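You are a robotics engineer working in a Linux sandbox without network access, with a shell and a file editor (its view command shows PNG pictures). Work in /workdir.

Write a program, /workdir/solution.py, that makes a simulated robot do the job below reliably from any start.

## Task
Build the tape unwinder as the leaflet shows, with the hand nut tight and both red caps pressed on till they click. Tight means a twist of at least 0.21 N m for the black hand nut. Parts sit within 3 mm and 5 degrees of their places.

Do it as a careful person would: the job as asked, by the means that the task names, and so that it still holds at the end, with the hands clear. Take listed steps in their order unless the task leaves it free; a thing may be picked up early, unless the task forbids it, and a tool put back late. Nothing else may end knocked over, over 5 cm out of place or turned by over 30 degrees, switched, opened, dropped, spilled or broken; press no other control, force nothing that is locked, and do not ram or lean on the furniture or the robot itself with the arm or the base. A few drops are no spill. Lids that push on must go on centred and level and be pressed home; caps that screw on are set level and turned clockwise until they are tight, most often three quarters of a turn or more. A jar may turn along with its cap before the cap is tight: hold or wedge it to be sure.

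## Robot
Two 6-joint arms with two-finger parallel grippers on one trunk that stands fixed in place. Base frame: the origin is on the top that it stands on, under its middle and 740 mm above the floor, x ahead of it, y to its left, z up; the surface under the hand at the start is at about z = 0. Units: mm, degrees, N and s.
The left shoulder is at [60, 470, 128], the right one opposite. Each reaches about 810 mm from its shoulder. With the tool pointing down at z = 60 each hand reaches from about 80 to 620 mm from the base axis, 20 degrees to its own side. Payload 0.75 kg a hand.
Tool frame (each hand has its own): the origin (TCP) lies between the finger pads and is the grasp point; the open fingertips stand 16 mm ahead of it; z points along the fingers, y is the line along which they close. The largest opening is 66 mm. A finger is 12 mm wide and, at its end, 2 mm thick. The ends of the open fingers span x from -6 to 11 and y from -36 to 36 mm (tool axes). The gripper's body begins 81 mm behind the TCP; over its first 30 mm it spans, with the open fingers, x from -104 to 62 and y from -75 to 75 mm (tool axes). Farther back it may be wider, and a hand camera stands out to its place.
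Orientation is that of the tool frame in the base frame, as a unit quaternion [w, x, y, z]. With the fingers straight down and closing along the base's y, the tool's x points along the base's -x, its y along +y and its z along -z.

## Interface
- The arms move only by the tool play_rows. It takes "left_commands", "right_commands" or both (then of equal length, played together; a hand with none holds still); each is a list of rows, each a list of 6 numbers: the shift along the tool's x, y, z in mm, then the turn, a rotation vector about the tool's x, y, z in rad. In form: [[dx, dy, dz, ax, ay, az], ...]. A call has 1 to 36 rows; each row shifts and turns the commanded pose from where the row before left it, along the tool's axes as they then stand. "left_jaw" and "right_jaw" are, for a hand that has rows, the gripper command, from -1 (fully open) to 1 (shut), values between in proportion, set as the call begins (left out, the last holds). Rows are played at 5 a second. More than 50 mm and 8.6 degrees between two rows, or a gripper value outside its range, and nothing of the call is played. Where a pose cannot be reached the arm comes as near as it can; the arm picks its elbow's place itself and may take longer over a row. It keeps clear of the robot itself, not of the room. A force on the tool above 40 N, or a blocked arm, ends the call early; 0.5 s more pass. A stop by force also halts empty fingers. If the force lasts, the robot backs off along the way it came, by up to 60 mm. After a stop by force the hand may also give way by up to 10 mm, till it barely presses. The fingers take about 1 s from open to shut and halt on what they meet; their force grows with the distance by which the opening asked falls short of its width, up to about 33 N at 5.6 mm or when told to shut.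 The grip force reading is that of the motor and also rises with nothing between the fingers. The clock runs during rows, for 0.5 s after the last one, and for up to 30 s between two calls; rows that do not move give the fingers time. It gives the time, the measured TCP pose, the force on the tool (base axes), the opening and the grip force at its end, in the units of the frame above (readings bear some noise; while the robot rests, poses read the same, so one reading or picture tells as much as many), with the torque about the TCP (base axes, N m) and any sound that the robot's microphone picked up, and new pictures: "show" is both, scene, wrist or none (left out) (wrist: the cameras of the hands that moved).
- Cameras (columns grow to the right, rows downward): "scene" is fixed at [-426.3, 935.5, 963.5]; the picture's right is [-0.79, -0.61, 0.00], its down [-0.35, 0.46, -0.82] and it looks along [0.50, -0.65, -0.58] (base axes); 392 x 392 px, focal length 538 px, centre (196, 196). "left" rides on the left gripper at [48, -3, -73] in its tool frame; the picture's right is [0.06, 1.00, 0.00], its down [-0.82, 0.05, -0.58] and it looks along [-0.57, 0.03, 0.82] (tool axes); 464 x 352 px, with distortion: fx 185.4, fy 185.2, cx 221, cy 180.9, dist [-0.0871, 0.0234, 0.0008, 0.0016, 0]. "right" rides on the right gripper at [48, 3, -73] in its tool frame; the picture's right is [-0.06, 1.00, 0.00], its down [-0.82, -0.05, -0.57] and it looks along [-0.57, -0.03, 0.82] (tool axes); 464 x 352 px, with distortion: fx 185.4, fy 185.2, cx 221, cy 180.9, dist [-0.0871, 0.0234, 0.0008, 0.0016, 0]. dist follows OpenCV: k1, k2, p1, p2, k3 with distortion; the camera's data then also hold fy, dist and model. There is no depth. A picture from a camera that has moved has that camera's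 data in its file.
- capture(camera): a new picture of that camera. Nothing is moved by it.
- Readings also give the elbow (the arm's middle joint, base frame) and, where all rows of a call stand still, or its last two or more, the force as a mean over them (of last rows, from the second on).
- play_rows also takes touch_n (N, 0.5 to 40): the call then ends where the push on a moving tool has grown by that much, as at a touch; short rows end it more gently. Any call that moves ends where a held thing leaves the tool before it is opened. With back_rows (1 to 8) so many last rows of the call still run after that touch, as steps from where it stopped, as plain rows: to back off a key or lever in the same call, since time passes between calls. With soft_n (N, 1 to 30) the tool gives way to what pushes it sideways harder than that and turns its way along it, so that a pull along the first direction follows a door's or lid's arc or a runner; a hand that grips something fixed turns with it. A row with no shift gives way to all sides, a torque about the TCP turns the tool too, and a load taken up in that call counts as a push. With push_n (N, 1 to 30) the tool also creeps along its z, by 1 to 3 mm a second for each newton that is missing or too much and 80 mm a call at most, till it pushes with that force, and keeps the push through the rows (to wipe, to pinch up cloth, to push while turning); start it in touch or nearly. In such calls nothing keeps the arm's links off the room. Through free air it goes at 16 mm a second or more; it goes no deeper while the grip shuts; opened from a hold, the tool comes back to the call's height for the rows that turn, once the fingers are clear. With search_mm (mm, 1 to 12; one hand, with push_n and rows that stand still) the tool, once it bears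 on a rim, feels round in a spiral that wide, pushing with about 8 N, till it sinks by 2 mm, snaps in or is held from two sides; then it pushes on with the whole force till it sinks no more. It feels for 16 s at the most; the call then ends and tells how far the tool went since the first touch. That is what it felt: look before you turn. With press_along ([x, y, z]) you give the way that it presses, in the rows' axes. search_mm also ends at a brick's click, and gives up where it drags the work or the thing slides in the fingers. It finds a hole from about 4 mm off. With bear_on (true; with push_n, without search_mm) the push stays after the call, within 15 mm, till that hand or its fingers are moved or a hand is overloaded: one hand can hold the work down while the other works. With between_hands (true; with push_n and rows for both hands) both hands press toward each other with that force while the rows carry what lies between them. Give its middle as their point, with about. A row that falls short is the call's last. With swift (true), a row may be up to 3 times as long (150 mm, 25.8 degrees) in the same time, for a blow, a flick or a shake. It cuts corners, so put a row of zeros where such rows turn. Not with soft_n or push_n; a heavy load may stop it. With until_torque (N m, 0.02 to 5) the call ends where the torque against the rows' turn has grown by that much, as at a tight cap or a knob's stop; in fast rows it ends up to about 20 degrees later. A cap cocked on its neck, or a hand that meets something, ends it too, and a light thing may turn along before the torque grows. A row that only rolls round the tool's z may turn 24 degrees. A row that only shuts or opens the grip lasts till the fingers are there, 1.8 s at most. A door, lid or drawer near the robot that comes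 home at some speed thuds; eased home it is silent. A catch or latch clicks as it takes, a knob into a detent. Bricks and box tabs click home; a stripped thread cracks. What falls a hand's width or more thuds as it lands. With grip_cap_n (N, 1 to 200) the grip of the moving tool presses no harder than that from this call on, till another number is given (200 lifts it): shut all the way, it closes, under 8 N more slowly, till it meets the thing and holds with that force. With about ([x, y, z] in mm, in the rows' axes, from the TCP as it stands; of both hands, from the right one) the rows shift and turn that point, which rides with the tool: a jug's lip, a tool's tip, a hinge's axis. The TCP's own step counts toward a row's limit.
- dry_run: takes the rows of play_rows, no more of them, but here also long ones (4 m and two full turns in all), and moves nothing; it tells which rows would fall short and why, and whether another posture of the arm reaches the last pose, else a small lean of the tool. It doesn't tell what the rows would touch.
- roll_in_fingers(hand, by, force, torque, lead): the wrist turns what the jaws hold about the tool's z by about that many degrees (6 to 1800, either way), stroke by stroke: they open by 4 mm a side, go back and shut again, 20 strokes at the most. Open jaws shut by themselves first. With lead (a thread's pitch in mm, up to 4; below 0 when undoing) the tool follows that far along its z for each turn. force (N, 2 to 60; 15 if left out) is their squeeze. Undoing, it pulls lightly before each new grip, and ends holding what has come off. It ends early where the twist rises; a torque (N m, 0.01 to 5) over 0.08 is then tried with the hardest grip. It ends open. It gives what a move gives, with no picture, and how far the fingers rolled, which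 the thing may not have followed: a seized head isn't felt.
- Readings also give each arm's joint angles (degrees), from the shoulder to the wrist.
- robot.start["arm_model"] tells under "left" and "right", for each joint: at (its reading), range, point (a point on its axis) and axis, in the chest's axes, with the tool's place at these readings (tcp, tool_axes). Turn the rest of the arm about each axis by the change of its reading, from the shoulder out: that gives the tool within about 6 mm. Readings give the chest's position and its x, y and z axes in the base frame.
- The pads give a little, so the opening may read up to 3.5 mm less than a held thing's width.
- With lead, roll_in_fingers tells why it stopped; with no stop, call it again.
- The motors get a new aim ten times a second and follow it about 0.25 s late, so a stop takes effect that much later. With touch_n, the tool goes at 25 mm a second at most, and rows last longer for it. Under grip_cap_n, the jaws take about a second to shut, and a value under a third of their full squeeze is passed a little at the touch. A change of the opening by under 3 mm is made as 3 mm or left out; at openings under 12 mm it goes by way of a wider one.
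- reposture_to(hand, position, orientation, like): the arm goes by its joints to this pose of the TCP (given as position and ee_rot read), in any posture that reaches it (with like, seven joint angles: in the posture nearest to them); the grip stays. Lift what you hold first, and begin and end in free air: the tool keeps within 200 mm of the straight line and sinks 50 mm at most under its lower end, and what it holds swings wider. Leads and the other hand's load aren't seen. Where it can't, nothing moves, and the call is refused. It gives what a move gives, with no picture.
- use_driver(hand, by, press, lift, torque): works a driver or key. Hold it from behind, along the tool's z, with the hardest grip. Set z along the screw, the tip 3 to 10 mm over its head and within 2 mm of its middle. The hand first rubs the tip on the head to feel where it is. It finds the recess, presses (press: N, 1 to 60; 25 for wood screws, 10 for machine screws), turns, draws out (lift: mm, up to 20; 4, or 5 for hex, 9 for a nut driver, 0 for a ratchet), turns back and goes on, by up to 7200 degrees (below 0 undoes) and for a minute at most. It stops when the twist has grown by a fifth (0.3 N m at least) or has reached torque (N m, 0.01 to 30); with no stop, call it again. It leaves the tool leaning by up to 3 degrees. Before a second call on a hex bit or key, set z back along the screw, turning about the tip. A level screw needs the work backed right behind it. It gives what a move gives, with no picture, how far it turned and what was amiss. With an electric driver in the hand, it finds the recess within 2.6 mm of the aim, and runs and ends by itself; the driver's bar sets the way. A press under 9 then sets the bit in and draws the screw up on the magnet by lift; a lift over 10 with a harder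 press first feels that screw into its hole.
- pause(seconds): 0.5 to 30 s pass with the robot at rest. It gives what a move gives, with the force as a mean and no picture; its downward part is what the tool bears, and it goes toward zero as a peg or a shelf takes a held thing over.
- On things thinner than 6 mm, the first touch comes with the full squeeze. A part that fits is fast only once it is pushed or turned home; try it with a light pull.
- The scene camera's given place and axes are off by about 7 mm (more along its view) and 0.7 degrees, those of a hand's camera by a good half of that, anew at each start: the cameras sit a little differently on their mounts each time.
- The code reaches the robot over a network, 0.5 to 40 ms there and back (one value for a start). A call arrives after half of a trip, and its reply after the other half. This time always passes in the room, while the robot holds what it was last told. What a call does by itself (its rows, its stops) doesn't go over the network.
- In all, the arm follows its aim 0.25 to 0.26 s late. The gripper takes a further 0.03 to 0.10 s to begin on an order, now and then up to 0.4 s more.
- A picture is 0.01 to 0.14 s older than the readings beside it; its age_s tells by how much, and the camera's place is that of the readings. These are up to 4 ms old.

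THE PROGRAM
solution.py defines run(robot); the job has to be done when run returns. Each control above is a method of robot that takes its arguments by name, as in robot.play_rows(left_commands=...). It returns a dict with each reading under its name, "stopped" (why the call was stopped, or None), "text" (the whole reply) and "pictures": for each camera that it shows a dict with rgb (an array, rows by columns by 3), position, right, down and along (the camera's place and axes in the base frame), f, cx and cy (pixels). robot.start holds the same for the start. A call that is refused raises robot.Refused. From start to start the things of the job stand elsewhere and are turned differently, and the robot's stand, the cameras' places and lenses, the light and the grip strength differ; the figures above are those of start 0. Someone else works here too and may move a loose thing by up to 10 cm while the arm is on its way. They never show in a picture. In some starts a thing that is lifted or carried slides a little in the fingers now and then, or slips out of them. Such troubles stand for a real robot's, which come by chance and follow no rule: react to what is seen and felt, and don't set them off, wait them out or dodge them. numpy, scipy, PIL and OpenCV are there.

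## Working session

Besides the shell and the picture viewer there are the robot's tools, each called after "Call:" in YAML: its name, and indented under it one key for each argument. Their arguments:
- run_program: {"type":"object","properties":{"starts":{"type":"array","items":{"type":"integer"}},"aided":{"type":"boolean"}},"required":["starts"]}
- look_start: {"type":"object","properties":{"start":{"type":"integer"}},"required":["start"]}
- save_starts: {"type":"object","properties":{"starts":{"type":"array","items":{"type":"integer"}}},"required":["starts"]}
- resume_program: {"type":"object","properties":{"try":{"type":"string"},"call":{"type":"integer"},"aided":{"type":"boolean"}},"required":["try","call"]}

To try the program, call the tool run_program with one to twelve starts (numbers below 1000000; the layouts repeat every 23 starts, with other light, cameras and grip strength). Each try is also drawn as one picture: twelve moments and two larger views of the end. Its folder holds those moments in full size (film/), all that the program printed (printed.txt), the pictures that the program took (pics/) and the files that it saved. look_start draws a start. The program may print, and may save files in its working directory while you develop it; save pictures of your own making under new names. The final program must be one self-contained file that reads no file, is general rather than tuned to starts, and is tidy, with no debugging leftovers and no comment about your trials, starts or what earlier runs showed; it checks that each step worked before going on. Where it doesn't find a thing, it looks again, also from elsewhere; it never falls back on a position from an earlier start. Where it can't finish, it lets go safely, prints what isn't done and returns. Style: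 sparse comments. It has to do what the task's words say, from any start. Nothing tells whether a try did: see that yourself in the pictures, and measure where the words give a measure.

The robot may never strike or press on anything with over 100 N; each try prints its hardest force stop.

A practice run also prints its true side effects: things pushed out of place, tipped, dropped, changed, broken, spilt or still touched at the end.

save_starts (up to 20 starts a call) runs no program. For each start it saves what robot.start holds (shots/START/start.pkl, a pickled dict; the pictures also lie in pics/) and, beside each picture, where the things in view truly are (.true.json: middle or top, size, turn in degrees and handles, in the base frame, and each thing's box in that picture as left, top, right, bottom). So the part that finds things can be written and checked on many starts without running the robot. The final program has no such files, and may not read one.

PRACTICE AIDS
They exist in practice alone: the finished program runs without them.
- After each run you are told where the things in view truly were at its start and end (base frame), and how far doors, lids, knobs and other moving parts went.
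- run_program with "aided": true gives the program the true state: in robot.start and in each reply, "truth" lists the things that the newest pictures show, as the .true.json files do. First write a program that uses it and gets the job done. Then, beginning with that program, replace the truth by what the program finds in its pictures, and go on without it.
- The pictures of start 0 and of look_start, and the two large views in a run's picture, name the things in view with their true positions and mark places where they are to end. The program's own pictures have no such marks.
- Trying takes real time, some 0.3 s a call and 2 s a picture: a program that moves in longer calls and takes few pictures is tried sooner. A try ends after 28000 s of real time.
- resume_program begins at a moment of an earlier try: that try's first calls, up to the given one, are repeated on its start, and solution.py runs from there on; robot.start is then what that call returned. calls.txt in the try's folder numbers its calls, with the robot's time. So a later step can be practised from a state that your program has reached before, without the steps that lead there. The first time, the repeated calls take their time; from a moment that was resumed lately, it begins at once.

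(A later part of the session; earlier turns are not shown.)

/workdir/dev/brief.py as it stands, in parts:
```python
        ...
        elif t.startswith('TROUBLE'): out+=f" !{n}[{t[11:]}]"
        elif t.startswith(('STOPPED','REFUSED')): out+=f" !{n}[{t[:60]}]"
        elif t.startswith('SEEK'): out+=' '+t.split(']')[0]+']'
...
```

```bash
cd /workdir; cat src/e_arm.py src/f_find.py src/g_plan.py
```

```text
class Arm:
    """One arm. `q` are its true joint angles; `aim` is what it is taken to have been told."""
    BREAK_AWAY = rad([0.7, 1.6, 1.6, 1.2, 1.2, 1.2])

    def __init__(self, robot, side):
        self.robot, self.side = robot, side
        self.sight = Sight(robot.start, side)
        self.kin = self.sight.kin
        self.held, self.heard, self.parked, self.tried = None, "", False, []
        self.note(robot.start)
        self.aim = self.q

    def note(self, reply):
        self.reply, self.width = reply, reply[self.side + "_grip_width"]
        self.force = np.array(reply.get(self.side + "_mean force", reply[self.side + "_wrist_force"]))
        self.heard += str(reply.get("heard") or "")
        axes = Rotation.from_quat(np.roll(reply[self.side + "_ee_rot"], -1)).as_matrix()
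        self.twist = -axes[:, 2] @ reply[self.side + "_moment"]
        self.read = self.sight.finer_joints(reply, reply[self.side + "_position"], axes)

    @property
    def q(self):
        return self.read + self.sight.offsets

    @property
    def pose(self):
        return self.kin.pose(self.q)

    def where(self, point):
        p, R = self.pose
        return p + R @ point

    def play(self, path, rest=2, opening=None, look=False, **options):
        """Plays one row for each set of joint angles, then rests; returns a view if asked to look."""
        poses = [self.kin.pose(q - self.sight.offsets) for q in [self.aim] + path]
        rows = [np.r_[(p1 - p0) @ R0, turn_vector(R0.T @ R1)].tolist() for (p0, R0), (p1, R1) in zip(poses, poses[1:])]
        rows += [[0.0] * 6] * rest
        if opening is not None:
            options[self.side + "_jaw"] = float(np.clip(1 - opening / 33, -1, 1))
        for at in range(0, len(rows), 36):
            show = "wrist" if look and at + 36 >= len(rows) else "none"
            self.note(self.robot.play_rows(**{self.side + "_commands": rows[at:at + 36]}, show=show, **options))
            if self.reply["stopped"]:
                break
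        if self.reply["stopped"] or "push_n" in options:
            self.aim = self.q
        elif path:
            self.aim = path[-1]
        if self.held and self.width < self.held.kind.grip_width - 6:
            part, self.held = self.held.carried(*self.pose), None
            raise Trouble(f"the {part.kind.name} slipped out of the fingers", part)
        if look:
            return self.sight.view(self.reply) if self.side in self.reply["pictures"] else self.look()

    def look(self):
        return self.play([], rest=1, look=True)

    def sweep(self, q0, q1, pace=35.0):
        for count in itertools.count(1):
            path = self.kin.sweep(q0, q1, count)
            poses = [self.kin.pose(q) for q in [q0] + path]
            if all(norm(p1 - p0) < pace and norm(turn_vector(R0.T @ R1)) < rad(7.5)
                   for (p0, R0), (p1, R1) in zip(poses, poses[1:])):
                return path

    def line(self, q, shift, pace=4.0):
        p, R = self.kin.pose(q)
        count = int(np.ceil(norm(shift) / pace))
        path = [self.kin.solve(p + shift * (i + 1) / count, R) for i in range(count)]
        return list(itertools.takewhile(lambda step: step is not None, path))

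    def shift(self, shift, pace=4.0, **options):
        return self.play(self.line(self.aim, shift, pace), **options)

    def open(self, opening):
        self.held = None
        self.play([], rest=3, opening=opening)

    def roll(self, degrees, **options):
        count = int(np.ceil(abs(degrees) / 23))
        self.play([self.aim + [0, 0, 0, 0, 0, self.kin.spin * rad(degrees) * (i + 1) / count] for i in range(count)],
                  **options)

    def station(self, radius, azimuth, height, yaw=0, pitch=0, roll=0):
        """Joint angles for a place round the shoulder; angles count toward the other arm."""
        inward = -np.sign(self.kin.shoulder[1])
        p = self.kin.shoulder * [1, 1, 0] + rot_z(inward * rad(azimuth)) @ [radius, 0, height]
        return self.kin.solve(p, tool_frame(inward * rad(azimuth + yaw), rad(pitch), rad(roll)))

    def raised(self, q, height, radius):
        """The same pose, but at least so high, and drawn in to the radius or as far as it takes."""
        p, R = self.kin.pose(q)
        outward = (p - self.kin.shoulder) * [1, 1, 0]
        if p[2] >= height and norm(outward) <= radius:
            return q
        for back in max(0, norm(outward) - radius) + np.arange(0, 200, 5):
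            higher = self.kin.solve(np.r_[p[:2], max(p[2], height)] - unit(outward) * back, R)
            if higher is not None and higher[2] - self.kin.crank > rad(20):
                return higher
        return q

    def settle(self, p, R, tolerance, way=-UP, point=np.zeros(3), tries=12):
        """Comes in along `way` until a point of the tool rests on its line; joint friction needs a run-up."""
        goal = self.kin.solve(p, R)
        back = self.kin.solve(p - 10 * way, R)
        if goal is None or back is None:
            raise Trouble("a place is out of reach")
        run_up = np.where(back >= goal, 1, -1) * np.maximum(np.abs(back - goal), self.BREAK_AWAY)
        run_up[1] -= max(0, 8 - self.kin.pose(goal + run_up)[0][2] + p[2]) / norm((p - self.kin.shoulder)[:2])
        for attempt in range(tries):
            self.aim = self.q
            end = self.aim + (goal - self.aim) * (1 if attempt < 2 else 0.6)
            self.play(self.sweep(self.aim, end + run_up) + [end + run_up * t for t in (1, 1, 0.8, 0.6, 0.4, 0.2, 0)])
            miss = self.where(point) - p - R @ point
            if (norm(np.cross(miss, way)) < tolerance * (1 + 0.06 * attempt) and abs(miss @ way) < 2.5
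                    and norm(turn_vector(self.pose[1] @ R.T)) < rad(1.2)):
                return
            if self.reply["stopped"] or (attempt >= 2 and norm(np.cross(miss, way)) > 3 and norm(self.force) > 12):
                self.tried.append((p, R))
                raise Trouble(f"something is in the {self.side} hand's way")

    def lower(self, point, target, way=-UP):
        """Takes a point of the tool along `way` to the target, or until it bears on something; returns the gap left."""
        expected = np.inf
        for _ in range(30):
            miss = target - self.where(point)
            gap, push = miss @ way, -self.force @ way
            lead = (self.kin.pose(self.aim)[0] - self.pose[0]) @ way
            if gap < 0.7 or push > 22 or (push > 12 and gap > expected) or lead > 24:
                break
            step, aside = min(8, gap + 0.6), miss - gap * way
            self.shift(way * step + unit(aside) * np.clip(0.7 * (norm(aside) - 0.4), 0, 3), pace=2, rest=3)
            expected = gap - step / 4
        return gap

    def seek(self):
        """Feels round for the pin with the held part, and pushes it down as far as it goes."""
        self.play([], rest=3, push_n=8, search_mm=3, press_along=(-UP @ self.pose[1]).tolist())

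    def relax(self):
        """A stop at a touch takes the strain off the joints, so that the hand does not spring aside as it opens."""
        self.shift(-UP * 8, pace=1, rest=1, touch_n=1.5)

    def lift(self, point, height):
        """Goes straight up until a point of the tool is about so high."""
        for _ in range(4):
            short = height - self.where(point)[2]
            if short > 3:
                self.shift(UP * (short + 4), pace=7)


SLIDING = (3, 3, 0.01, 1e-4, 1e-4, 0.03)
LEVEL = (2, 2, 2, 1e-3, 1e-3, 1e-3)
CELL = 2.0
GRID = np.stack(np.meshgrid(np.arange(-60, 700, CELL), np.arange(-700, 700, CELL), [0.0], indexing="ij"), -1)[:, :, 0]


def cells(points):
    index = np.clip(np.round((points - GRID[0, 0])[..., :2] / CELL).astype(int), 0, np.array(GRID.shape[:2]) - 1)
    return index[..., 0], index[..., 1]


def offsets_within(reach):
    steps = np.arange(-int(reach / CELL), int(reach / CELL) + 1) * CELL
    return np.stack(np.meshgrid(steps, steps, indexing="ij"), -1)


def disc(radius):
    return (norm(offsets_within(radius)) <= radius + 0.9).astype(np.uint8)


def grown(mask, radius):
    return cv2.distanceTransform((~mask).astype(np.uint8), cv2.DIST_L2, 5) <= radius / CELL


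def correlate(values, window):
    return cv2.filter2D(values.astype(np.float32), -1, window.astype(np.float32), borderType=cv2.BORDER_CONSTANT)


class Relief:
    """The height of what stands on the bench, as a map over the grid."""

    def __init__(self, things, floor=0.0):
        self.height, self.widened = np.zeros(GRID.shape[:2], np.float32) + floor, {}
        for thing in things:
            near = norm((GRID - thing.middle)[..., :2]) < thing.shapes[0].radius + 20
            top = 400 * (1 - thing.first_hit(GRID[near] + 400 * UP, GRID[near], 0))
            self.height[near] = np.maximum(self.height[near], top)

    def clearance(self, points, margin):
        """How far the points stay above everything within a margin of them."""
        if margin not in self.widened:
            self.widened[margin] = cv2.dilate(self.height, disc(margin))
        return np.min(points[..., 2] - self.widened[margin][cells(points)], -1)


class Mosaic:
    """What most views see on a surface of a given height, as a map over the grid."""

    def __init__(self, views, height):
        points = GRID + np.multiply.outer(height, UP)
        layers = np.full((len(views) + 1,) + GRID.shape, 255, np.uint8)
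        count = np.zeros(GRID.shape[:2], int)
        for view, layer in zip(views, layers):
            near = np.nonzero(norm(points - view.p) < 420)
            pixels = view.project(points[near])
            clear = sample(view.clear, pixels, cv2.INTER_NEAREST) > 0
            seen = tuple(index[clear] for index in near)
            layer[seen] = sample(view.rgb, pixels[clear])
            count[seen] += 1
        layers.sort(0)
        middles = np.stack([np.maximum(count - 1, 0) // 2, count // 2])[..., None]
        self.colour = np.take_along_axis(layers, middles, 0).mean(0).astype(np.float32)
        self.seen = count > 0
        self.lightness = np.log(self.colour.mean(2) + 5)
        self.shares = (self.colour[..., :2] + 1) / (self.colour.sum(2, keepdims=True) + 3)
        red, green, blue = np.take_along_axis(layers, count[None, ..., None] // 3, 0)[0].transpose(2, 0, 1) + 1.0
        self.green = np.clip(40 * (green - np.maximum(red, blue)) / (red + green + blue), 0, 1)

    def mean(self, feature, window):
        """Around each cell, the mean of a feature over the seen cells of a window."""
        total, share = (correlate(x, window / window.sum()) for x in (feature * self.seen, self.seen))
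        return np.where(share > 0.4, total / np.maximum(share, 0.4), np.nan)

    def bench_top(self):
        green = ~grown(self.green < 0.9, 15)
        if not green.any():
            raise Trouble("the bench is not in view")
        hull = cv2.convexHull(cv2.findNonZero(green.astype(np.uint8)))
        return grown(cv2.fillConvexPoly(np.zeros(green.shape, np.uint8), hull, 1) > 0, 10)

    def rectangle(self, plate, free):
        """The likeliest place and turn of a grey plate on the green bench."""
        grey, best = (1 - 2 * self.green) * self.seen * free, []
        for yaw in rad(np.arange(0, 180, 3)):
            beyond = np.max(np.abs(offsets_within(plate.radius + 10) @ rot_z(yaw)[:2, :2]) - plate.high[:2], -1)
            inside, outside = (beyond < -1) & (beyond > -13), (beyond > 1) & (beyond < 7)
            worth = correlate(grey, inside / inside.sum() - outside / outside.sum())
            best.append((worth.max(), GRID.reshape(-1, 3)[worth.argmax()], rot_z(yaw)))
        return max(best, key=lambda entry: entry[0])[1:]

    def candidates(self, kind, free, count):
        """The places that look most like a part of this kind."""
        radius, offsets = kind.shape.radius, offsets_within(kind.shape.radius + 10)
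        distance = norm(offsets)
        face = (distance < radius - 1) & (distance >= kind.shape.bore * (not kind.shape.blind))
        around = (distance > radius + 3) & (distance < radius + 10)
        likeness = np.exp(-0.5 * (norm(self.shares - kind.colour) / (0.04 if kind.shade else 0.07)) ** 2)
        feature = likeness * (0.15 if kind.shade else 1) + kind.shade * self.lightness
        sector = np.arctan2(offsets[..., 1], offsets[..., 0]) // (np.pi / 4) % 8
        contrast = self.mean(feature, face) - np.sort([self.mean(feature, around & (sector == i)) for i in range(8)], 0)[5]
        slope = cv2.Sobel(self.lightness, -1, 0, 1) + 1j * cv2.Sobel(self.lightness, -1, 1, 0)
        lie = slope ** 2 / (np.abs(slope) ** 2 + 0.15 ** 2)
        rims = (np.abs(distance - radius) < 1.5) | (np.abs(distance - kind.shape.bore) < 1.5)
        window = rims * np.exp(2j * np.arctan2(offsets[..., 1], offsets[..., 0])) / rims.sum()
        roundness = correlate(lie.real, window.real) + correlate(lie.imag, window.imag)
        worth = np.nan_to_num((np.tanh(contrast) + 0.7 * roundness) * (self.mean(likeness, face) > 0.25)) * free
        places = []
        while len(places) < count and worth.max() > 0.1:
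            places.append(GRID.reshape(-1, 3)[worth.argmax()])
            worth[norm(GRID - places[-1]) < radius + 4] = 0
        return places


def views_of(point, views, count):
    """The nearest views that show all around the point."""
    around = point + 15 * np.vstack([np.eye(3), -np.eye(3)])
    return sorted((view for view in views if view.sees(around).all()),
                  key=lambda view: norm(view.p - point) / np.sqrt(max(unit(point - view.p) @ view.R[:, 2], 0.01)))[:count]


def best_of(things, views, others=()):
    return max(((thing.score(views, others), thing) for thing in things), key=lambda entry: entry[0])


def best_match(starts, views, shifts, spread, others=(), keep=6):
    """Matches each start against the views and fits the most promising; returns the best score and pose."""
    matches = sorted((start.matched(views[:4], shifts, others) for start in starts), key=lambda entry: -entry[0])
    return best_of([thing.fitted(views, spread, others) for _, thing in matches[:keep]], views, others)


def resolve(kind, spot, views, others, content=1.0):
    """Tries the ways in which a part can stand, lean or lie on a spot; returns the best score and pose."""
    radius, height = kind.shape.radius, kind.shape.height
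    shifts = lattice(1.5, 10, 10, 6)
    standing = best_match([kind.at(spot, np.eye(3))], views, shifts, LEVEL, others)
    if standing[0] > content:
        return standing
    starts, step = [], 5 if radius > 30 else 15
    for tilt in rad(np.arange(step, 31 if radius > 30 else 91 if kind.reversible else 181, step)):
        rise = radius * np.sin(tilt) + height / 2 * abs(np.cos(tilt))
        for yaw in np.linspace(0, 2 * np.pi, 1 + int(2 * np.pi * np.sin(tilt) / rad(step)), endpoint=False):
            R = rot_z(yaw) @ rot_y(tilt)
            starts.append(kind.at(spot + UP * rise - R[:, 2] * height / 2, R))
    score, part = best_match(starts + [standing[1]], views, shifts, [2, 2, 2, 0.2, 0.2, 0.2], others)
    if standing[0] > score - 0.025:
        return standing
    return score, part.flipped() if kind.reversible and part.axis[2] < 0 else part


def coloured_share(part, views):
    """How much of the part shows in its own colour."""
    colours = np.vstack([sample(view.image, view.project(part.wall)) for view in views]) + 1
    return np.mean(norm(colours[:, :2] / colours.sum(1, keepdims=True) - part.kind.colour) < 0.13)


def find_plate(thing, yaws, views):
    starts = [thing.at(thing.p, thing.R @ rot_z(yaw)) for yaw in rad(yaws)]
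    return best_match(starts, views_of(thing.p, views, 12), lattice(1.0, 10, 10, 0), SLIDING, keep=3)


def leaflet_heights(cloud):
    """The largest sloping sheet among the matched points, as a map over the grid."""
    points = cloud[cloud[:, 2] > 20]
    if len(points) < 200:
        return 0 * GRID[..., 0]
    terms = np.c_[points[:, :2], np.ones(len(points))]
    trios = np.random.default_rng(0).integers(len(points), size=(200, 3))
    fitting = np.abs(terms @ (np.linalg.pinv(terms[trios]) @ points[trios, 2:]) - points[:, 2:])[..., 0] < 6
    on = fitting[fitting.sum(1).argmax()]
    *slope, offset = np.linalg.lstsq(terms[on], points[on, 2], rcond=None)[0]
    uphill = np.r_[slope, 0]
    across = unit(np.cross(UP, uphill))
    low, high = np.percentile(points[on] @ across, (1, 99)) + [-22, 22]
    height = GRID @ uphill + offset
    under = (height > -4) & (GRID @ across > low) & (GRID @ across < high) & (norm(uphill) > 0.7)
    return under * np.minimum(height + 14, points[on, 2].max() + 30)


class Bench:
    """What stands where: the base with the parts already on it, kit boards, loose parts and clutter."""

    def __init__(self, calibration):
        views = calibration.views
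        mosaic = Mosaic(views, 12.0)
        self.top, self.loose, self.boards, self.doubts = mosaic.bench_top(), [], [], []
        self.columns = [Thing([TRUNK], np.zeros(3), np.eye(3))] + [
            Thing([TURRET], sight.kin.shoulder * [1, 1, 0], np.eye(3)) for sight in calibration.sights]
        self.base = Thing([BASE_PLATE, SPINDLE, *POSTS], np.zeros(3), np.eye(3))
        self.find_base(views)
        calibration.refine([self.base])
        for _ in range(2):
            p, R = mosaic.rectangle(KIT_BOARD, self.top & (Relief(self.fixtures()).height == 0))
            score, board = find_plate(Thing([KIT_BOARD], p, R), np.r_[-3:3.1:0.5], views)
            if score > 0.25:
                self.boards.append(board)
        calibration.refine(self.fixtures())
        self.cloud, self.clutter = calibration.cloud(), np.zeros(self.top.shape, np.float32)

    def fixtures(self):
        return [self.base] + self.boards

    def others(self, part=None):
        return [self.base] + [other for other in self.loose if other is not part]

    def relief(self, without=None, floor=0):
        return Relief(self.columns + self.boards + self.others(without), np.maximum(self.clutter, floor))

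    def find_base(self, views):
        p, R = Mosaic(views, 14.0).rectangle(BASE_PLATE, self.top)
        score, base = find_plate(self.base.at(p, R), np.r_[-4:5, 176:185], views)
        if score < 0.35:
            raise Trouble("the unwinder's base is not to be seen")
        self.base = base

    def track_base(self, views, others=()):
        """Follows the base where it has been nudged; tells whether it is still about there."""
        if len(self.base.evidence(views, others)) < 50:
            return True
        base = self.base.fitted(views, (0.7, 0.7, 0.01, 1e-4, 1e-4, 0.006), others, (2.5, 2, 1.5, 1.5))
        score = base.score(views, others)
        starts = [base.at(base.p, base.R @ rot_z(yaw)) for yaw in rad(np.arange(-6, 7, 1.5))]
        far_score, far = best_match(starts, views, lattice(1.0, 12, 12, 0), SLIDING, others, keep=2)
        if max(score, far_score) < 0.33:
            return False
        self.base = far if far_score > score + 0.08 else base
        return True

    def on_pin(self, pin, height):
        return self.base.p + self.base.R @ np.r_[pin.foot[:2], height]

    def take_stock(self, kinds, views):
        """Finds the large parts, takes what else is large for clutter, and finds the small parts."""
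        self.loose, self.clutter = [], leaflet_heights(self.cloud).astype(np.float32)
        self.search([kind for kind in kinds if kind.shape.radius > 30], views)
        unknown = (Mosaic(views, 6.0).green < 0.5) & self.top & ~grown(self.relief().height > 0, 10)
        unknown = grown(~grown(~unknown, 27), 31) & unknown
        self.clutter[unknown] = 30
        tall = self.cloud[unknown[cells(self.cloud)] & (self.cloud[:, 2] > 30)]
        if len(tall) > 10:
            tall = tall[cKDTree(tall).query(tall, 5)[0][:, -1] < 20]
        if len(tall) > 10:
            distance, nearest = cKDTree(tall[:, :2]).query(GRID[unknown][:, :2], 3)
            heights = np.median(tall[nearest, 2], 1) + 10 + distance[:, 0] / 2
            self.clutter[unknown] = np.where(distance[:, 0] < 150, heights, 30)
        self.search([kind for kind in kinds if kind.shape.radius <= 30], views)

    def search(self, kinds, views, within=True, hints=()):
        """Adds the parts of these kinds that the views show, the clearest first."""
        ground = cv2.morphologyEx(Relief(self.fixtures()).height, cv2.MORPH_OPEN, disc(16))
        free = self.top & within & ~grown(Relief(self.loose + self.columns, self.clutter).height > 0, 6)
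        mosaics = {level: Mosaic(views, ground + level) for level in {kind.level for kind in kinds}}
        found, wanted = [], list(kinds)
        for kind in dict.fromkeys(kinds):
            places = [*hints, *mosaics[kind.level].candidates(kind, free, 5 + 2 * kinds.count(kind))]
            if kind is NUT:  # black does not stand out on the black flange
                places += [place for place in circle(self.on_pin(SPINDLE, 0), 38, 15)[0] if free[cells(place)]]
            for place in places:
                spot = place + UP * ground[cells(place)]
                near = views_of(spot + UP * kind.level, views, 6)
                clear = sum(score > 0.6 and part.kind is kind and not self.taken(part) for score, part in found)
                if len(near) > 1 and clear < kinds.count(kind):
                    score, part = resolve(kind, spot, near, self.others(), 0.62)
                    found.append((score + (0 if kind.shade else 0.3 * (coloured_share(part, near) - 0.4)), part))
        for score, part in sorted(found, key=lambda entry: self.doubt(entry[1]) - entry[0]):
            if score > 0.3 and part.kind in wanted and not self.taken(part):
                self.loose.append(part)
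                wanted.remove(part.kind)
        return found

    def doubt(self, part):
        """Places where looking or gripping came to nothing count for less."""
        return 0.08 * sum(norm(place - part.middle) < 15 for place in self.doubts)

    def taken(self, part):
        """Whether something that is already known stands in its place."""
        return (any(other.hides(part.wall, part.wall + 0.1 * UP, -1.5).mean() > 0.1 for other in self.others())
                or any(norm(other.middle - part.middle) < 14 for other in self.loose)
                or self.clutter[cells(part.middle)] > 0)


PAD = np.array([2.0, 0.0, 11.0])
SHUT_TIPS = np.array([3.0, 0.0, 17.0])


def finger_points(opening):
    """Points on the outside of both fingers (tool axes)."""
    sections = [(17, -1.5, 8, 2), (10, -4, 9.5, 4), (2, -7, 11, 7.5), (-8, -10.5, 13, 12), (-20, -15, 15.5, 18),
                (-36, -21, 18.5, 26), (-55, -28, 22, 32)]
    return np.array([[x, side * (opening / 2 + y), z] for z, far, near, thickness in sections for side in (1, -1)
                     for x in np.linspace(far, near, 3) for y in (0, thickness)])


BODY = np.vstack([lattice(15.0, 75, 75, 0) * [1.107, 1, 1] + [-21, 0, -81],
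                  lattice(15.0, 75, 75, 0) * [1.107, 1, 1] + [-21, 0, -111],
                  [[x, y, z] for x, z in ((65, -61), (78, -80)) for y in (-21, -7, 7, 21)],
                  *(circle(-UP * back, 60, 15)[0] for back in (150, 200, 240))])


def tool_poses(thing, hold, step=15):
    """The tool's poses all round a thing's axis, when it holds the thing as `hold` says (tool axes)."""
    frame = rot_z(heading(thing.axis)) @ rot_y(np.arccos(np.clip(thing.axis[2], -1, 1)))
    for spin in rad(np.arange(0, 360, step)):
        R = frame @ rot_z(spin) @ hold.R.T
        yield thing.p - R @ hold.p, R


def pose_cost(arm, p, R, fingers, relief, rise, leeway):
    """How awkward and how tight a pose is; infinite if the arm cannot come down to it."""
    if angle_between(R[:, 2], -UP) > 66 - leeway:
        return np.inf
    joints = [arm.kin.solve(p + UP * height, R) for height in (0, rise)]
    if any(arm.kin.leeway(q) < leeway for q in joints):
        return np.inf
    fingers, body = p + fingers @ R.T, p + BODY @ R.T
    room = relief.clearance(fingers, 2)
    if room < leeway / 3 - 5 or relief.clearance(body, 8) < leeway - 4:
        return np.inf
    return (angle_between(R[:, 2], -UP) / 30 + 4 * abs(R[2, 1]) + abs(joints[0][5]) / 5 + abs(joints[0][3]) / 2
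            + max(0, rad(35) + arm.kin.crank - joints[1][2]) * 3
            + 0.3 * max(0, 1 - room) + np.clip(-relief.clearance(fingers, 6) / 5, 0, 0.6)
            + 0.4 * (relief.clearance(body, 20) < 2)
            + sum(norm(p - place) < 60 and norm(turn_vector(R @ axes.T)) < rad(20) for place, axes in arm.tried))


def best_pose(arm, thing, hold, opening, relief, rise, leeway=6):
    fingers = finger_points(opening)
    return min(((pose_cost(arm, p, R, fingers, relief, rise, leeway), p, R) for p, R in tool_poses(thing, hold)),
               key=lambda entry: entry[0])


def holds(kind, pitches):
    """Ways to hold a part (tool axes), each with a cost."""
    for pitch, shallow, side in itertools.product(pitches, (0, 2.5, 5), (1, -1)[:1 + bool(kind.grip_offset)]):
        R = tool_frame(0, rad(pitch)).T
        grip = UP * kind.grip_height + [0, side * kind.grip_offset, 0]
        yield min(abs(pitch), 45) / 30 + shallow / 5, kind.at(PAD + UP * shallow - R @ grip, R)


@dataclass
class Move:
    cost: float
    arm: Arm = None
    part: Thing = None
    hold: Thing = None
    pose: tuple = None
    goal: Thing = None


def plan_move(arms, part, goals, relief, rise, limit=np.inf):
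    """The easiest way for one arm to take a part to one of the goals, which it must reach from `rise` above."""
    kind, best = part.kind, Move(limit)
    pitches = [0, 15, -15, 30, -30, 45, -40, 52] + ([] if goals[0].axis[2] > 0.5 else [90, -90, 135, -135])
    ends = [part, part.flipped()] if kind.reversible and part.axis[2] < 0.5 else [part]
    for (cost, hold), arm, end in itertools.product(holds(kind, pitches), arms, ends):
        if cost >= best.cost or norm((part.p - arm.kin.shoulder)[:2]) > 820:
            continue
        pick_cost, p, R = best_pose(arm, end, hold, kind.opening, relief, 35)
        for goal in goals:
            if cost + pick_cost < best.cost:
                total = cost + pick_cost + best_pose(arm, goal, hold, kind.release, relief, rise)[0]
                if total < best.cost:
                    best = Move(total, arm, end, hold, (p, R), goal)
    return best


def free_spots(bench, relief, radius, cost, count):
    """Level places with room for a part, the cheapest first."""
    barred = ~bench.top | (bench.clutter > 0) | (Relief(bench.others()).height > 0)
    around = disc(radius + 10)
    level = cv2.dilate(relief.height, around) - cv2.erode(relief.height, around) < 1
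    spots = (GRID + np.multiply.outer(relief.height, UP))[level & ~grown(barred, radius + 20) & (GRID[..., 0] > 60)]
    spots = spots[np.argsort(cost(spots))]
    chosen = []
    while len(spots) and len(chosen) < count:
        chosen.append(spots[0])
        spots = spots[norm(spots - spots[0]) > 50]
    return chosen


def plan_fitting(arms, bench, part, seat, rise):
    """The move that takes a part to its seat, or else one that sets it down where it is easier to take."""
    kind, relief = part.kind, bench.relief(without=part)
    direct = plan_move(arms, part, [seat], relief, rise)
    if direct.cost < 4:
        return direct
    giver, taker = (min(arms, key=lambda arm: norm(arm.kin.shoulder - p)) for p in (part.p, seat.p))
    goals, best = [], direct
    for hands, count in (((giver,), 3), ((giver, taker), 6)):
        spots = free_spots(bench, relief, kind.shape.radius, lambda spots: sum(
            (norm((spots - arm.kin.shoulder)[:, :2]) - 380) ** 2 for arm in hands), count)
        goals += [kind.at(spot, np.eye(3)) for spot in spots]
        if part.axis[2] < 0.5 and kind.shape.radius < 30:
            for spot, yaw in itertools.product(spots[:2], rad([60, -60, 120, -120])):
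                R = rot_z(heading(giver.kin.shoulder - spot) + yaw) @ rot_y(np.pi / 2)
                goals.append(kind.at(spot + UP * kind.shape.radius - R[:, 2] * kind.shape.height / 2, R))
    for goal in goals:
        onward = plan_move(arms, goal, [seat], relief, rise, best.cost - 1).cost + 1
        if onward < best.cost:
            move = plan_move(arms, part, [goal], relief, 35, best.cost - onward)
            best = replace(move, cost=move.cost + onward) if move.arm else best
    if not best.arm:
        raise Trouble(f"there is no way to take the {kind.name}")
    return best


def viewing_pose(arm, point, swing, pitch, relief):
    """Joint angles from which the hand's camera looks at a point, as nearly as wished; None if there are none."""
    hand = np.vstack([finger_points(66), BODY])
    ways = itertools.product((0, 15, -15, 30, -30, 50, -50, 80, -80), (0, 15, -15, 30, -30, 45), (0, 15, 30, 50, 75, 110))
    for more_swing, more_pitch, back in sorted(ways, key=lambda way: abs(way[0]) + 1.5 * abs(way[1]) + way[2]):
        R = tool_frame(heading(point - arm.kin.shoulder) + rad(swing + more_swing), rad(pitch + more_pitch))
        p = point - R @ [-40 - back / 2, 0, 68 + back]
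        q = arm.kin.solve(p, R)
        if arm.kin.leeway(q) > 4 and relief.clearance(p + hand @ R.T, 20) > 15 and p[2] > 70:
            return q
    return None
```

```bash
cd /workdir; cat src/h_job.py
```

```text
@dataclass
class Step:
    kind: Kind
    pin: Turned
    seat: float  # the height of its foot when it is home
    rest: float  # and when it is merely put on

    @property
    def top(self):
        return self.pin.foot[2] + self.pin.height

    @property
    def slack(self):
        """Half the least height above its rest at which it can be caught on an edge."""
        return 2.5 if self.kind.shape.radius > 30 else 4


STEPS = [Step(CORK, SPINDLE, 16, 16), Step(BLUE, SPINDLE, 28, 28), Step(ROLL, SPINDLE, 32, 32),
         Step(BLACK, SPINDLE, 57, 57), Step(SPACER, SPINDLE, 82, 82), Step(NUT, SPINDLE, 94, 101.5),
         *(Step(ROLLER, post, 16, 16) for post in POSTS), *(Step(CAP, post, 48.5, 50) for post in POSTS)]

# Stations for the hand cameras: radius, azimuth, height, yaw, pitch, roll.
CALIBRATING = [(330, 20, 210, 25, 25, 0), (440, 45, 190, -45, 20, 12), (300, 65, 230, -50, 30, -15),
               (400, 68, 170, -25, 10, 15), (450, 20, 180, 50, 15, -10), (230, 35, 170, 0, 15, 10)]
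SURVEYING = [(200, -15, 200, 0, -8, 0), (210, 40, 200, 0, -10, 0), (210, 92, 200, -10, -8, 0),
             (350, 80, 200, -15, -10, 0), (350, 45, 200, 15, -10, 0), (340, 0, 200, -10, -10, 0),
             (470, -5, 200, 0, -5, 0), (460, 28, 200, -15, -5, 0), (470, 52, 200, 10, -5, 0), (540, 60, 200, 0, 12, 0)]
PARKING = (260, 0, 260)
TIGHT = 0.21


class Job:
    def __init__(self, robot):
        self.arms = [Arm(robot, side) for side in ("left", "right")]
        self.steps, self.bench, self.surveys, self.up_to_date = list(STEPS), None, 0, False

    def nearest_arm(self, point):
        return min(self.arms, key=lambda arm: norm(arm.kin.shoulder - point))

    def go(self, arm, goal, **options):
        for other in self.arms:
            if other is not arm:
                self.park(other)
        return self.travel(arm, goal, **options)

    def travel(self, arm, goal, **options):
        """Goes up, across and down to the goal, no higher than it takes."""
        arm.parked, arm.aim = False, arm.q
        relief = self.bench.relief(floor=40) if self.bench else Relief([])
        points = [finger_points(arm.width), finger_points(options.get("opening", arm.width)), BODY]
        if arm.held:
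            points.append(arm.held.p + arm.held.shapes[0].outline(np.zeros(3), 6)[0] @ arm.held.R.T)
        points = np.vstack(points)
        for height, radius in ((0, np.inf), (100, np.inf), (140, np.inf), (180, np.inf), (180, 400), (230, 400)):
            up, over = arm.raised(arm.aim, height, radius), arm.raised(goal, height, radius)
            path = arm.sweep(up, over)
            if all(relief.clearance(p + points @ R.T, 20) > 12 for p, R in map(arm.kin.pose, [up] + path)):
                break
        if up is not arm.aim:
            path = arm.sweep(arm.aim, up, pace=25) + [up] + path
        if over is not goal:
            path += [over] + arm.sweep(over, goal, pace=25)
        view = arm.play(path, **options)
        if view is None and norm(arm.pose[0] - arm.kin.pose(goal)[0]) > 35:
            arm.tried.append(arm.kin.pose(goal))
            raise Trouble(f"the {arm.side} arm was held up on its way")
        return view

    def park(self, arm):
        if not arm.parked:
            self.travel(arm, arm.station(*PARKING))
            arm.parked = True

    def survey(self):
        """Looks the whole bench over, each time from somewhat different places."""
        stations = np.array(SURVEYING if self.bench else CALIBRATING + SURVEYING, float)
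        stations += np.array([(0, 0, 0, 0, 0, 0), (-20, -8, 0, 25, 0, 0), (-10, 5, 10, -25, 0, 0)])[self.surveys % 3]
        self.surveys += 1
        views, replies = [], []
        for arm in self.arms:
            for station in stations:
                views.append(self.go(arm, arm.station(*station), opening=66, look=True))
                replies.append(arm.reply)
        if self.bench:
            self.bench.find_base(views)
        else:
            calibration = Calibration([arm.sight for arm in self.arms], replies)
            self.bench, views = Bench(calibration), calibration.views
        self.bench.take_stock([step.kind for step in self.steps], views)
        self.up_to_date = True

    def look_at(self, part, angles):
        arm, relief = self.nearest_arm(part.p), Relief([part], self.bench.relief().height)
        poses = [viewing_pose(arm, part.middle, swing, pitch, relief) for swing, pitch in angles]
        poses = [q for q in poses if q is not None]
        if poses and abs(poses[-1][5] - arm.q[5]) < abs(poses[0][5] - arm.q[5]):
            poses.reverse()
        return [self.go(arm, q, opening=66, look=True) for q in poses]

    def locate(self, kind, near):
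        """Looks closely at a part of this kind, following it if it has been moved; returns it with the views."""
        for _ in range(4):
            guess = min((part for part in self.bench.loose if part.kind is kind),
                        key=lambda part: norm(part.p - near), default=None)
            if guess is None:
                break
            views = self.look_at(guess, [(-65, 0), (0, 15), (65, 0)])
            self.bench.loose.remove(guess)
            self.bench.search([kind], views, norm((GRID - guess.middle)[..., :2]) < 150, [guess.middle * [1, 1, 0]])
            for part in self.bench.loose:
                if part.kind is kind and norm(part.middle - guess.middle) < 20:
                    return part, views
            self.bench.doubts.append(guess.middle)
        self.up_to_date = False
        raise Trouble(f"the {kind.name} was not found")

    def pick(self, move, views):
        arm, part, kind, (p, R) = move.arm, move.part, move.part.kind, move.pose
        way = unit(R[:, 1] * R[2, 1] - UP)
        self.bench.doubts.append(part.middle)
        self.go(arm, arm.kin.solve(p - 34 * way, R), opening=kind.opening)
        arm.settle(p - 20 * way, R, 1.0, way, PAD)
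        view = arm.look()
        score, seen = best_match([part], [view], lattice(1.0, 8, 8, 0), (1, 1, 0.3, 0.01, 0.01, 0.01), [self.bench.base])
        if score < 0.55 * part.score(views, [self.bench.base]) or norm(seen.middle - part.middle) > 3:
            raise Trouble(f"the {kind.name} has been moved")
        arm.tried.append(move.pose)
        if arm.lower(PAD, p + R @ PAD, way) > 4:
            raise Trouble(f"the fingers did not get round the {kind.name}")
        arm.play([], rest=5, opening=0)
        if abs(arm.width - kind.grip_width) > 4:
            arm.open(min(66, max(kind.opening, arm.width + 10)))
            raise Trouble(f"the {kind.name} was not gripped")
        arm.held = seen.relative(*arm.pose)
        arm.held.p[1] += move.hold.middle[1] - arm.held.middle[1]
        self.bench.loose = [other for other in self.bench.loose if norm(other.middle - part.middle) > 1]
        self.feel_out(arm, arm.shift(UP * 30, pace=6, look=True))

    def feel_out(self, arm, view):
        """Finds how the part sits in the fingers, where it may have slid."""
        seen_by_tool = copy.copy(view)
        seen_by_tool.p, seen_by_tool.R = arm.sight.mount
        views, others = [seen_by_tool], [self.bench.base.relative(*view.tool)]
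        held = arm.held.fitted(views, (0.8, 0.4, 0.6, 0.015, 0.02, 0.015), others)
        starts = [held.moved(np.r_[0, 0, 0, 0, tilt, 0]) for tilt in rad(np.arange(-24, 25, 4))]
        score, slid = best_match(starts, views, lattice(1.0, 7, 0, 8), (2, 0.4, 2, 0.03, 0.1, 0.03), others, keep=4)
        arm.held = slid if score > held.score(views, others) + 0.06 else held

    def bring(self, arm, goal, rise):
        """Carries the held part to above its goal; returns the tool's axes there."""
        for leeway in (5, 1):
            cost, p, R = best_pose(arm, goal, arm.held, goal.kind.release, self.bench.relief(), rise, leeway)
            if cost < np.inf:
                break
        else:
            raise Trouble(f"the {goal.kind.name} is not held so that it can be put there")
        arm.tried.append((p, R))
        self.go(arm, arm.raised(arm.kin.solve(p + UP * rise, R), p[2] + rise + 12, np.inf))
        return R

    def release(self, arm, clear_height):
        arm.relax()
        arm.open(arm.held.kind.release)
        arm.lift(SHUT_TIPS, clear_height)

    def set_down(self, arm, goal):
        R = self.bring(arm, goal, 35)
        self.feel_out(arm, arm.look())
        R = frame_along(goal.axis) @ frame_along(R @ arm.held.axis).T @ R if goal.axis[2] > 0.5 else R
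        arm.settle(goal.middle + UP * 12 - R @ arm.held.middle, R, 2.0, tries=3)
        arm.lower(arm.held.middle, goal.middle - UP * 1.5)
        self.release(arm, goal.middle[2] + 40)
        self.bench.loose.append(goal)

    def align(self, arm, step, R):
        """Holds the part upright just over its pin."""
        for attempt in range(4):
            view = arm.look()
            self.feel_out(arm, view)
            if not self.bench.track_base([view], [arm.held.carried(*view.tool)]):
                self.up_to_date = False
                raise Trouble("the base has been moved")
            part, target = arm.held.carried(*arm.pose), self.bench.on_pin(step.pin, step.top + 4)
            if attempt and norm((part.p - target)[:2]) < 0.7 and angle_between(part.axis, UP) < 2.5:
                return
            R = frame_along(R @ arm.held.axis).T @ R
            arm.settle(target - R @ arm.held.p, R, 0.4, point=arm.held.p)

    def put_on(self, arm, step):
        goal = step.kind.at(self.bench.on_pin(step.pin, step.rest), np.eye(3))
        R = self.bring(arm, goal, step.top + 10 - step.rest)
        for _ in range(4):
            self.align(arm, step, R)
            gap = arm.lower(arm.held.p, self.bench.on_pin(step.pin, step.rest))
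            for _ in range(2):
                if gap > step.slack:
                    arm.seek()
                    self.feel_out(arm, arm.look())
                    gap = arm.where(arm.held.p)[2] - step.rest
            if gap < 4:
                return self.release(arm, max(step.top, step.rest + step.kind.shape.height) + 15)
            arm.relax()
            arm.lift(arm.held.p, step.top + 10)
        raise Trouble(f"the {step.kind.name} does not go on")

    def inspect(self, step):
        """The part as it sits on its pin; None if it is not there."""
        kind, bench = step.kind, self.bench
        expected = kind.at(bench.on_pin(step.pin, step.rest), np.eye(3))
        views = self.look_at(expected, [(-55, 10), (55, 10)])
        if not bench.track_base(views, [expected]):
            self.up_to_date = False
            raise Trouble("the base has been moved")
        base = bench.base.fitted(views, (0.1, 0.1, 2, 1e-4, 1e-4, 1e-4), [expected], (2.5, 2, 2, 1.5, 1.5))
        heights = np.arange(step.seat, step.top + 4, 5) + base.p[2]
        starts = [kind.at(bench.on_pin(step.pin, height), np.eye(3)) for height in heights]
        score, part = best_match(starts, views, lattice(0.8, 0.8, 0.8, 2.4), (1, 1, 2, 0.03, 0.03, 0.01), [base], 3)
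        return part.at(part.p - UP * base.p[2], part.R) if score - part.shows_through(views, base) > 0.18 else None

    def over_pin(self, step, point, height, opening, tolerance):
        """Holds a point of the empty, upright tool over a pin; returns the arm."""
        target = self.bench.on_pin(step.pin, height)
        arm = self.nearest_arm(target)
        R = tool_frame(heading(target - arm.kin.shoulder))
        q = arm.kin.solve(target + UP * 10 - R @ point, R)
        if q is None:
            raise Trouble(f"the {step.kind.name} is out of reach")
        self.go(arm, q, opening=opening)
        arm.settle(target - R @ point, R, tolerance, point=point)
        return arm

    def tighten(self, step, nut):
        """Runs the nut down stroke by stroke, then twists it until the wrist feels it tight."""
        tips, height = UP * 17, nut.p[2] + 4
        arm = self.over_pin(step, tips, nut.p[2] + 24, 44, 0.6)
        arm.lower(tips, self.bench.on_pin(step.pin, height))
        idle = []
        try:
            for _ in range(16):
                arm.roll(-150 - np.degrees(arm.kin.spin * arm.q[5]))
                idle.append(arm.twist)
                miss = self.bench.on_pin(step.pin, height) - arm.where(tips)
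                if norm(miss) > 6:
                    raise Trouble("the hand has strayed from the hand nut")
                if norm(miss) > 1.5:
                    arm.shift(0.8 * miss, pace=2)
                arm.play([], rest=3, opening=0, grip_cap_n=12)
                if abs(arm.width - NUT.grip_width) > 4:
                    raise Trouble("the hand nut was not gripped")
                arm.roll(300, until_torque=0.1)
                if arm.reply["stopped"] and self.twist_tight(arm, np.clip(-np.mean(idle), 0.02, 0.05)):
                    return True
                arm.open(42)
                height = max(step.seat + 4, height - 1)
            return False
        finally:
            arm.play([], rest=3, opening=44, grip_cap_n=200)
            arm.lift(tips, step.top + 25)

    @staticmethod
    def twist_tight(arm, friction):
        """Aims well above the twist asked for; settles for a smaller margin as the fingers go on slipping."""
        arm.play([], rest=3, opening=0, grip_cap_n=200)
        start, twists = arm.pose[0], []
        while np.degrees(arm.kin.spin * arm.q[5]) < 155 and norm(arm.pose[0] - start) < 5 and len(twists) < 70:
            arm.roll(5)
            twists.append(arm.twist - friction)
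            margin = max(0.025, 0.11 - 0.005 * np.sum(np.array(twists) > 0.15))
            if np.convolve(twists, np.ones(3) / 3).max() > TIGHT + margin:
                return True
        return False

    def press(self, step, cap):
        """Presses the cap with the shut fingertips, harder each time, until it clicks."""
        top = cap.p[2] + CAP.shape.height
        arm = self.over_pin(step, SHUT_TIPS, top + 6, 0, 0.7)
        arm.lower(SHUT_TIPS, self.bench.on_pin(step.pin, top))
        for force in (12, 18, 24, 30):
            arm.play([], rest=8, push_n=force)
            if self.clicked():
                break
        arm.lift(SHUT_TIPS, top + 25)
        return self.clicked()

    def clicked(self):
        return any(max(arm.heard.rfind("snap"), arm.heard.rfind("click")) > arm.heard.rfind("pop") for arm in self.arms)

    def let_go(self):
        """Sets down whatever a hand still holds."""
        for arm in self.arms:
            if arm.held:
                kind, here = arm.held.kind, arm.pose[0]
                spots = free_spots(self.bench, self.bench.relief(), kind.shape.radius,
                                   lambda spots: norm(spots - here) + norm(spots - arm.kin.shoulder) * 1.2, 6)
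                for spot in spots:
                    if arm.held:
                        with suppress(Trouble):
                            self.set_down(arm, kind.at(spot, np.eye(3)))
            if arm.held:
                arm.lower(arm.held.middle, arm.where(arm.held.middle) * [1, 1, 0])
                self.release(arm, 150)

    def fit(self, step):
        """Goes on looking and acting until the part is seen to be home and, where it has to be, fast."""
        kind, handled, fast, reason, dropped = step.kind, False, False, "it did not stay in its place", None
        fasten = {NUT: self.tighten, CAP: self.press}.get(kind)
        for arm in self.arms:
            arm.heard, arm.tried = "", []
        for attempt in range(16):
            try:
                if not self.up_to_date or attempt % 7 == 6:
                    self.survey()
                part = self.inspect(step) if handled else None
                off = None if part is None else part.p - self.bench.on_pin(step.pin, step.seat)
                on = part is not None and norm(off[:2]) < 2 and angle_between(part.axis, UP) < 4
                if on and -4 < off[2] < 2.6 and (fast or not fasten):
                    foot = np.r_[step.pin.foot[:2], step.seat]
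                    self.bench.base.shapes.append(Turned(kind.shape.profile, kind.shape.bore, foot, kind.shape.blind))
                    return
                if on and fasten and part.p[2] < step.rest + 4:
                    fast = fasten(step, part)
                    continue
                seat = kind.at(self.bench.on_pin(step.pin, step.rest), np.eye(3))
                if dropped and not part:
                    below = np.r_[dropped.p[:2], self.bench.relief().height[cells(dropped.p)]]
                    self.bench.loose.append(kind.at(below, np.eye(3)))
                near, dropped = (dropped or seat).p, None
                part, views = (part, []) if part else self.locate(kind, near)
                move = plan_fitting(self.arms, self.bench, part, seat, step.top + 10 - step.rest)
                self.pick(move, views)
                fast = False
                if move.goal is seat:
                    handled = True
                    self.put_on(move.arm, step)
                else:
                    self.set_down(move.arm, move.goal)
            except Trouble as trouble:
                reason, dropped = trouble, trouble.dropped or dropped
                self.let_go()
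        raise Trouble(f"{kind.name}: {reason}")


def run(robot):
    job = Job(robot)
    try:
        while job.steps:
            job.fit(job.steps[0])
            job.steps.pop(0)
    except (Trouble, robot.Refused) as trouble:
        print(f"Stopped at the {trouble}. Not done:", ", ".join(step.kind.name for step in job.steps))
    for action in (job.let_go, *(partial(job.park, arm) for arm in job.arms)):
        with suppress(Trouble, robot.Refused):
            action()
```

```bash
cd /workdir; sed -i "s/elif t.startswith(('STOPPED','REFUSED')): out/elif t.startswith('STOPPED') and 'force on the tool' in t and 'grew' in t: pass\n        elif t.startswith(('STOPPED','REFUSED')): out/" dev/brief.py; grep -h STOPPED runs/019_*/log.txt | sed 's/^ *[0-9]* *//; s/[0-9.]\+/N/g' | sort | uniq -c
```

```text
      2 STOPPED stopped in row N (left hand): it sank and bears again, or is held from two sides; the commanded pose is now the measured one
     51 STOPPED stopped in row N (left hand): the force on the tool changed by as much as was asked; the commanded pose now lies on the row's line, as far along as the tool got
      1 STOPPED stopped in row N (left hand): the held thing left the tool; the commanded pose is now the measured one
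      6 STOPPED stopped in row N (right hand): it sank and bears again, or is held from two sides; the commanded pose is now the measured one
     54 STOPPED stopped in row N (right hand): the force on the tool changed by as much as was asked; the commanded pose now lies on the row's line, as far along as the tool got
      1 STOPPED stopped in row N (right hand): the held thing left the tool; the commanded pose is now the measured one
```

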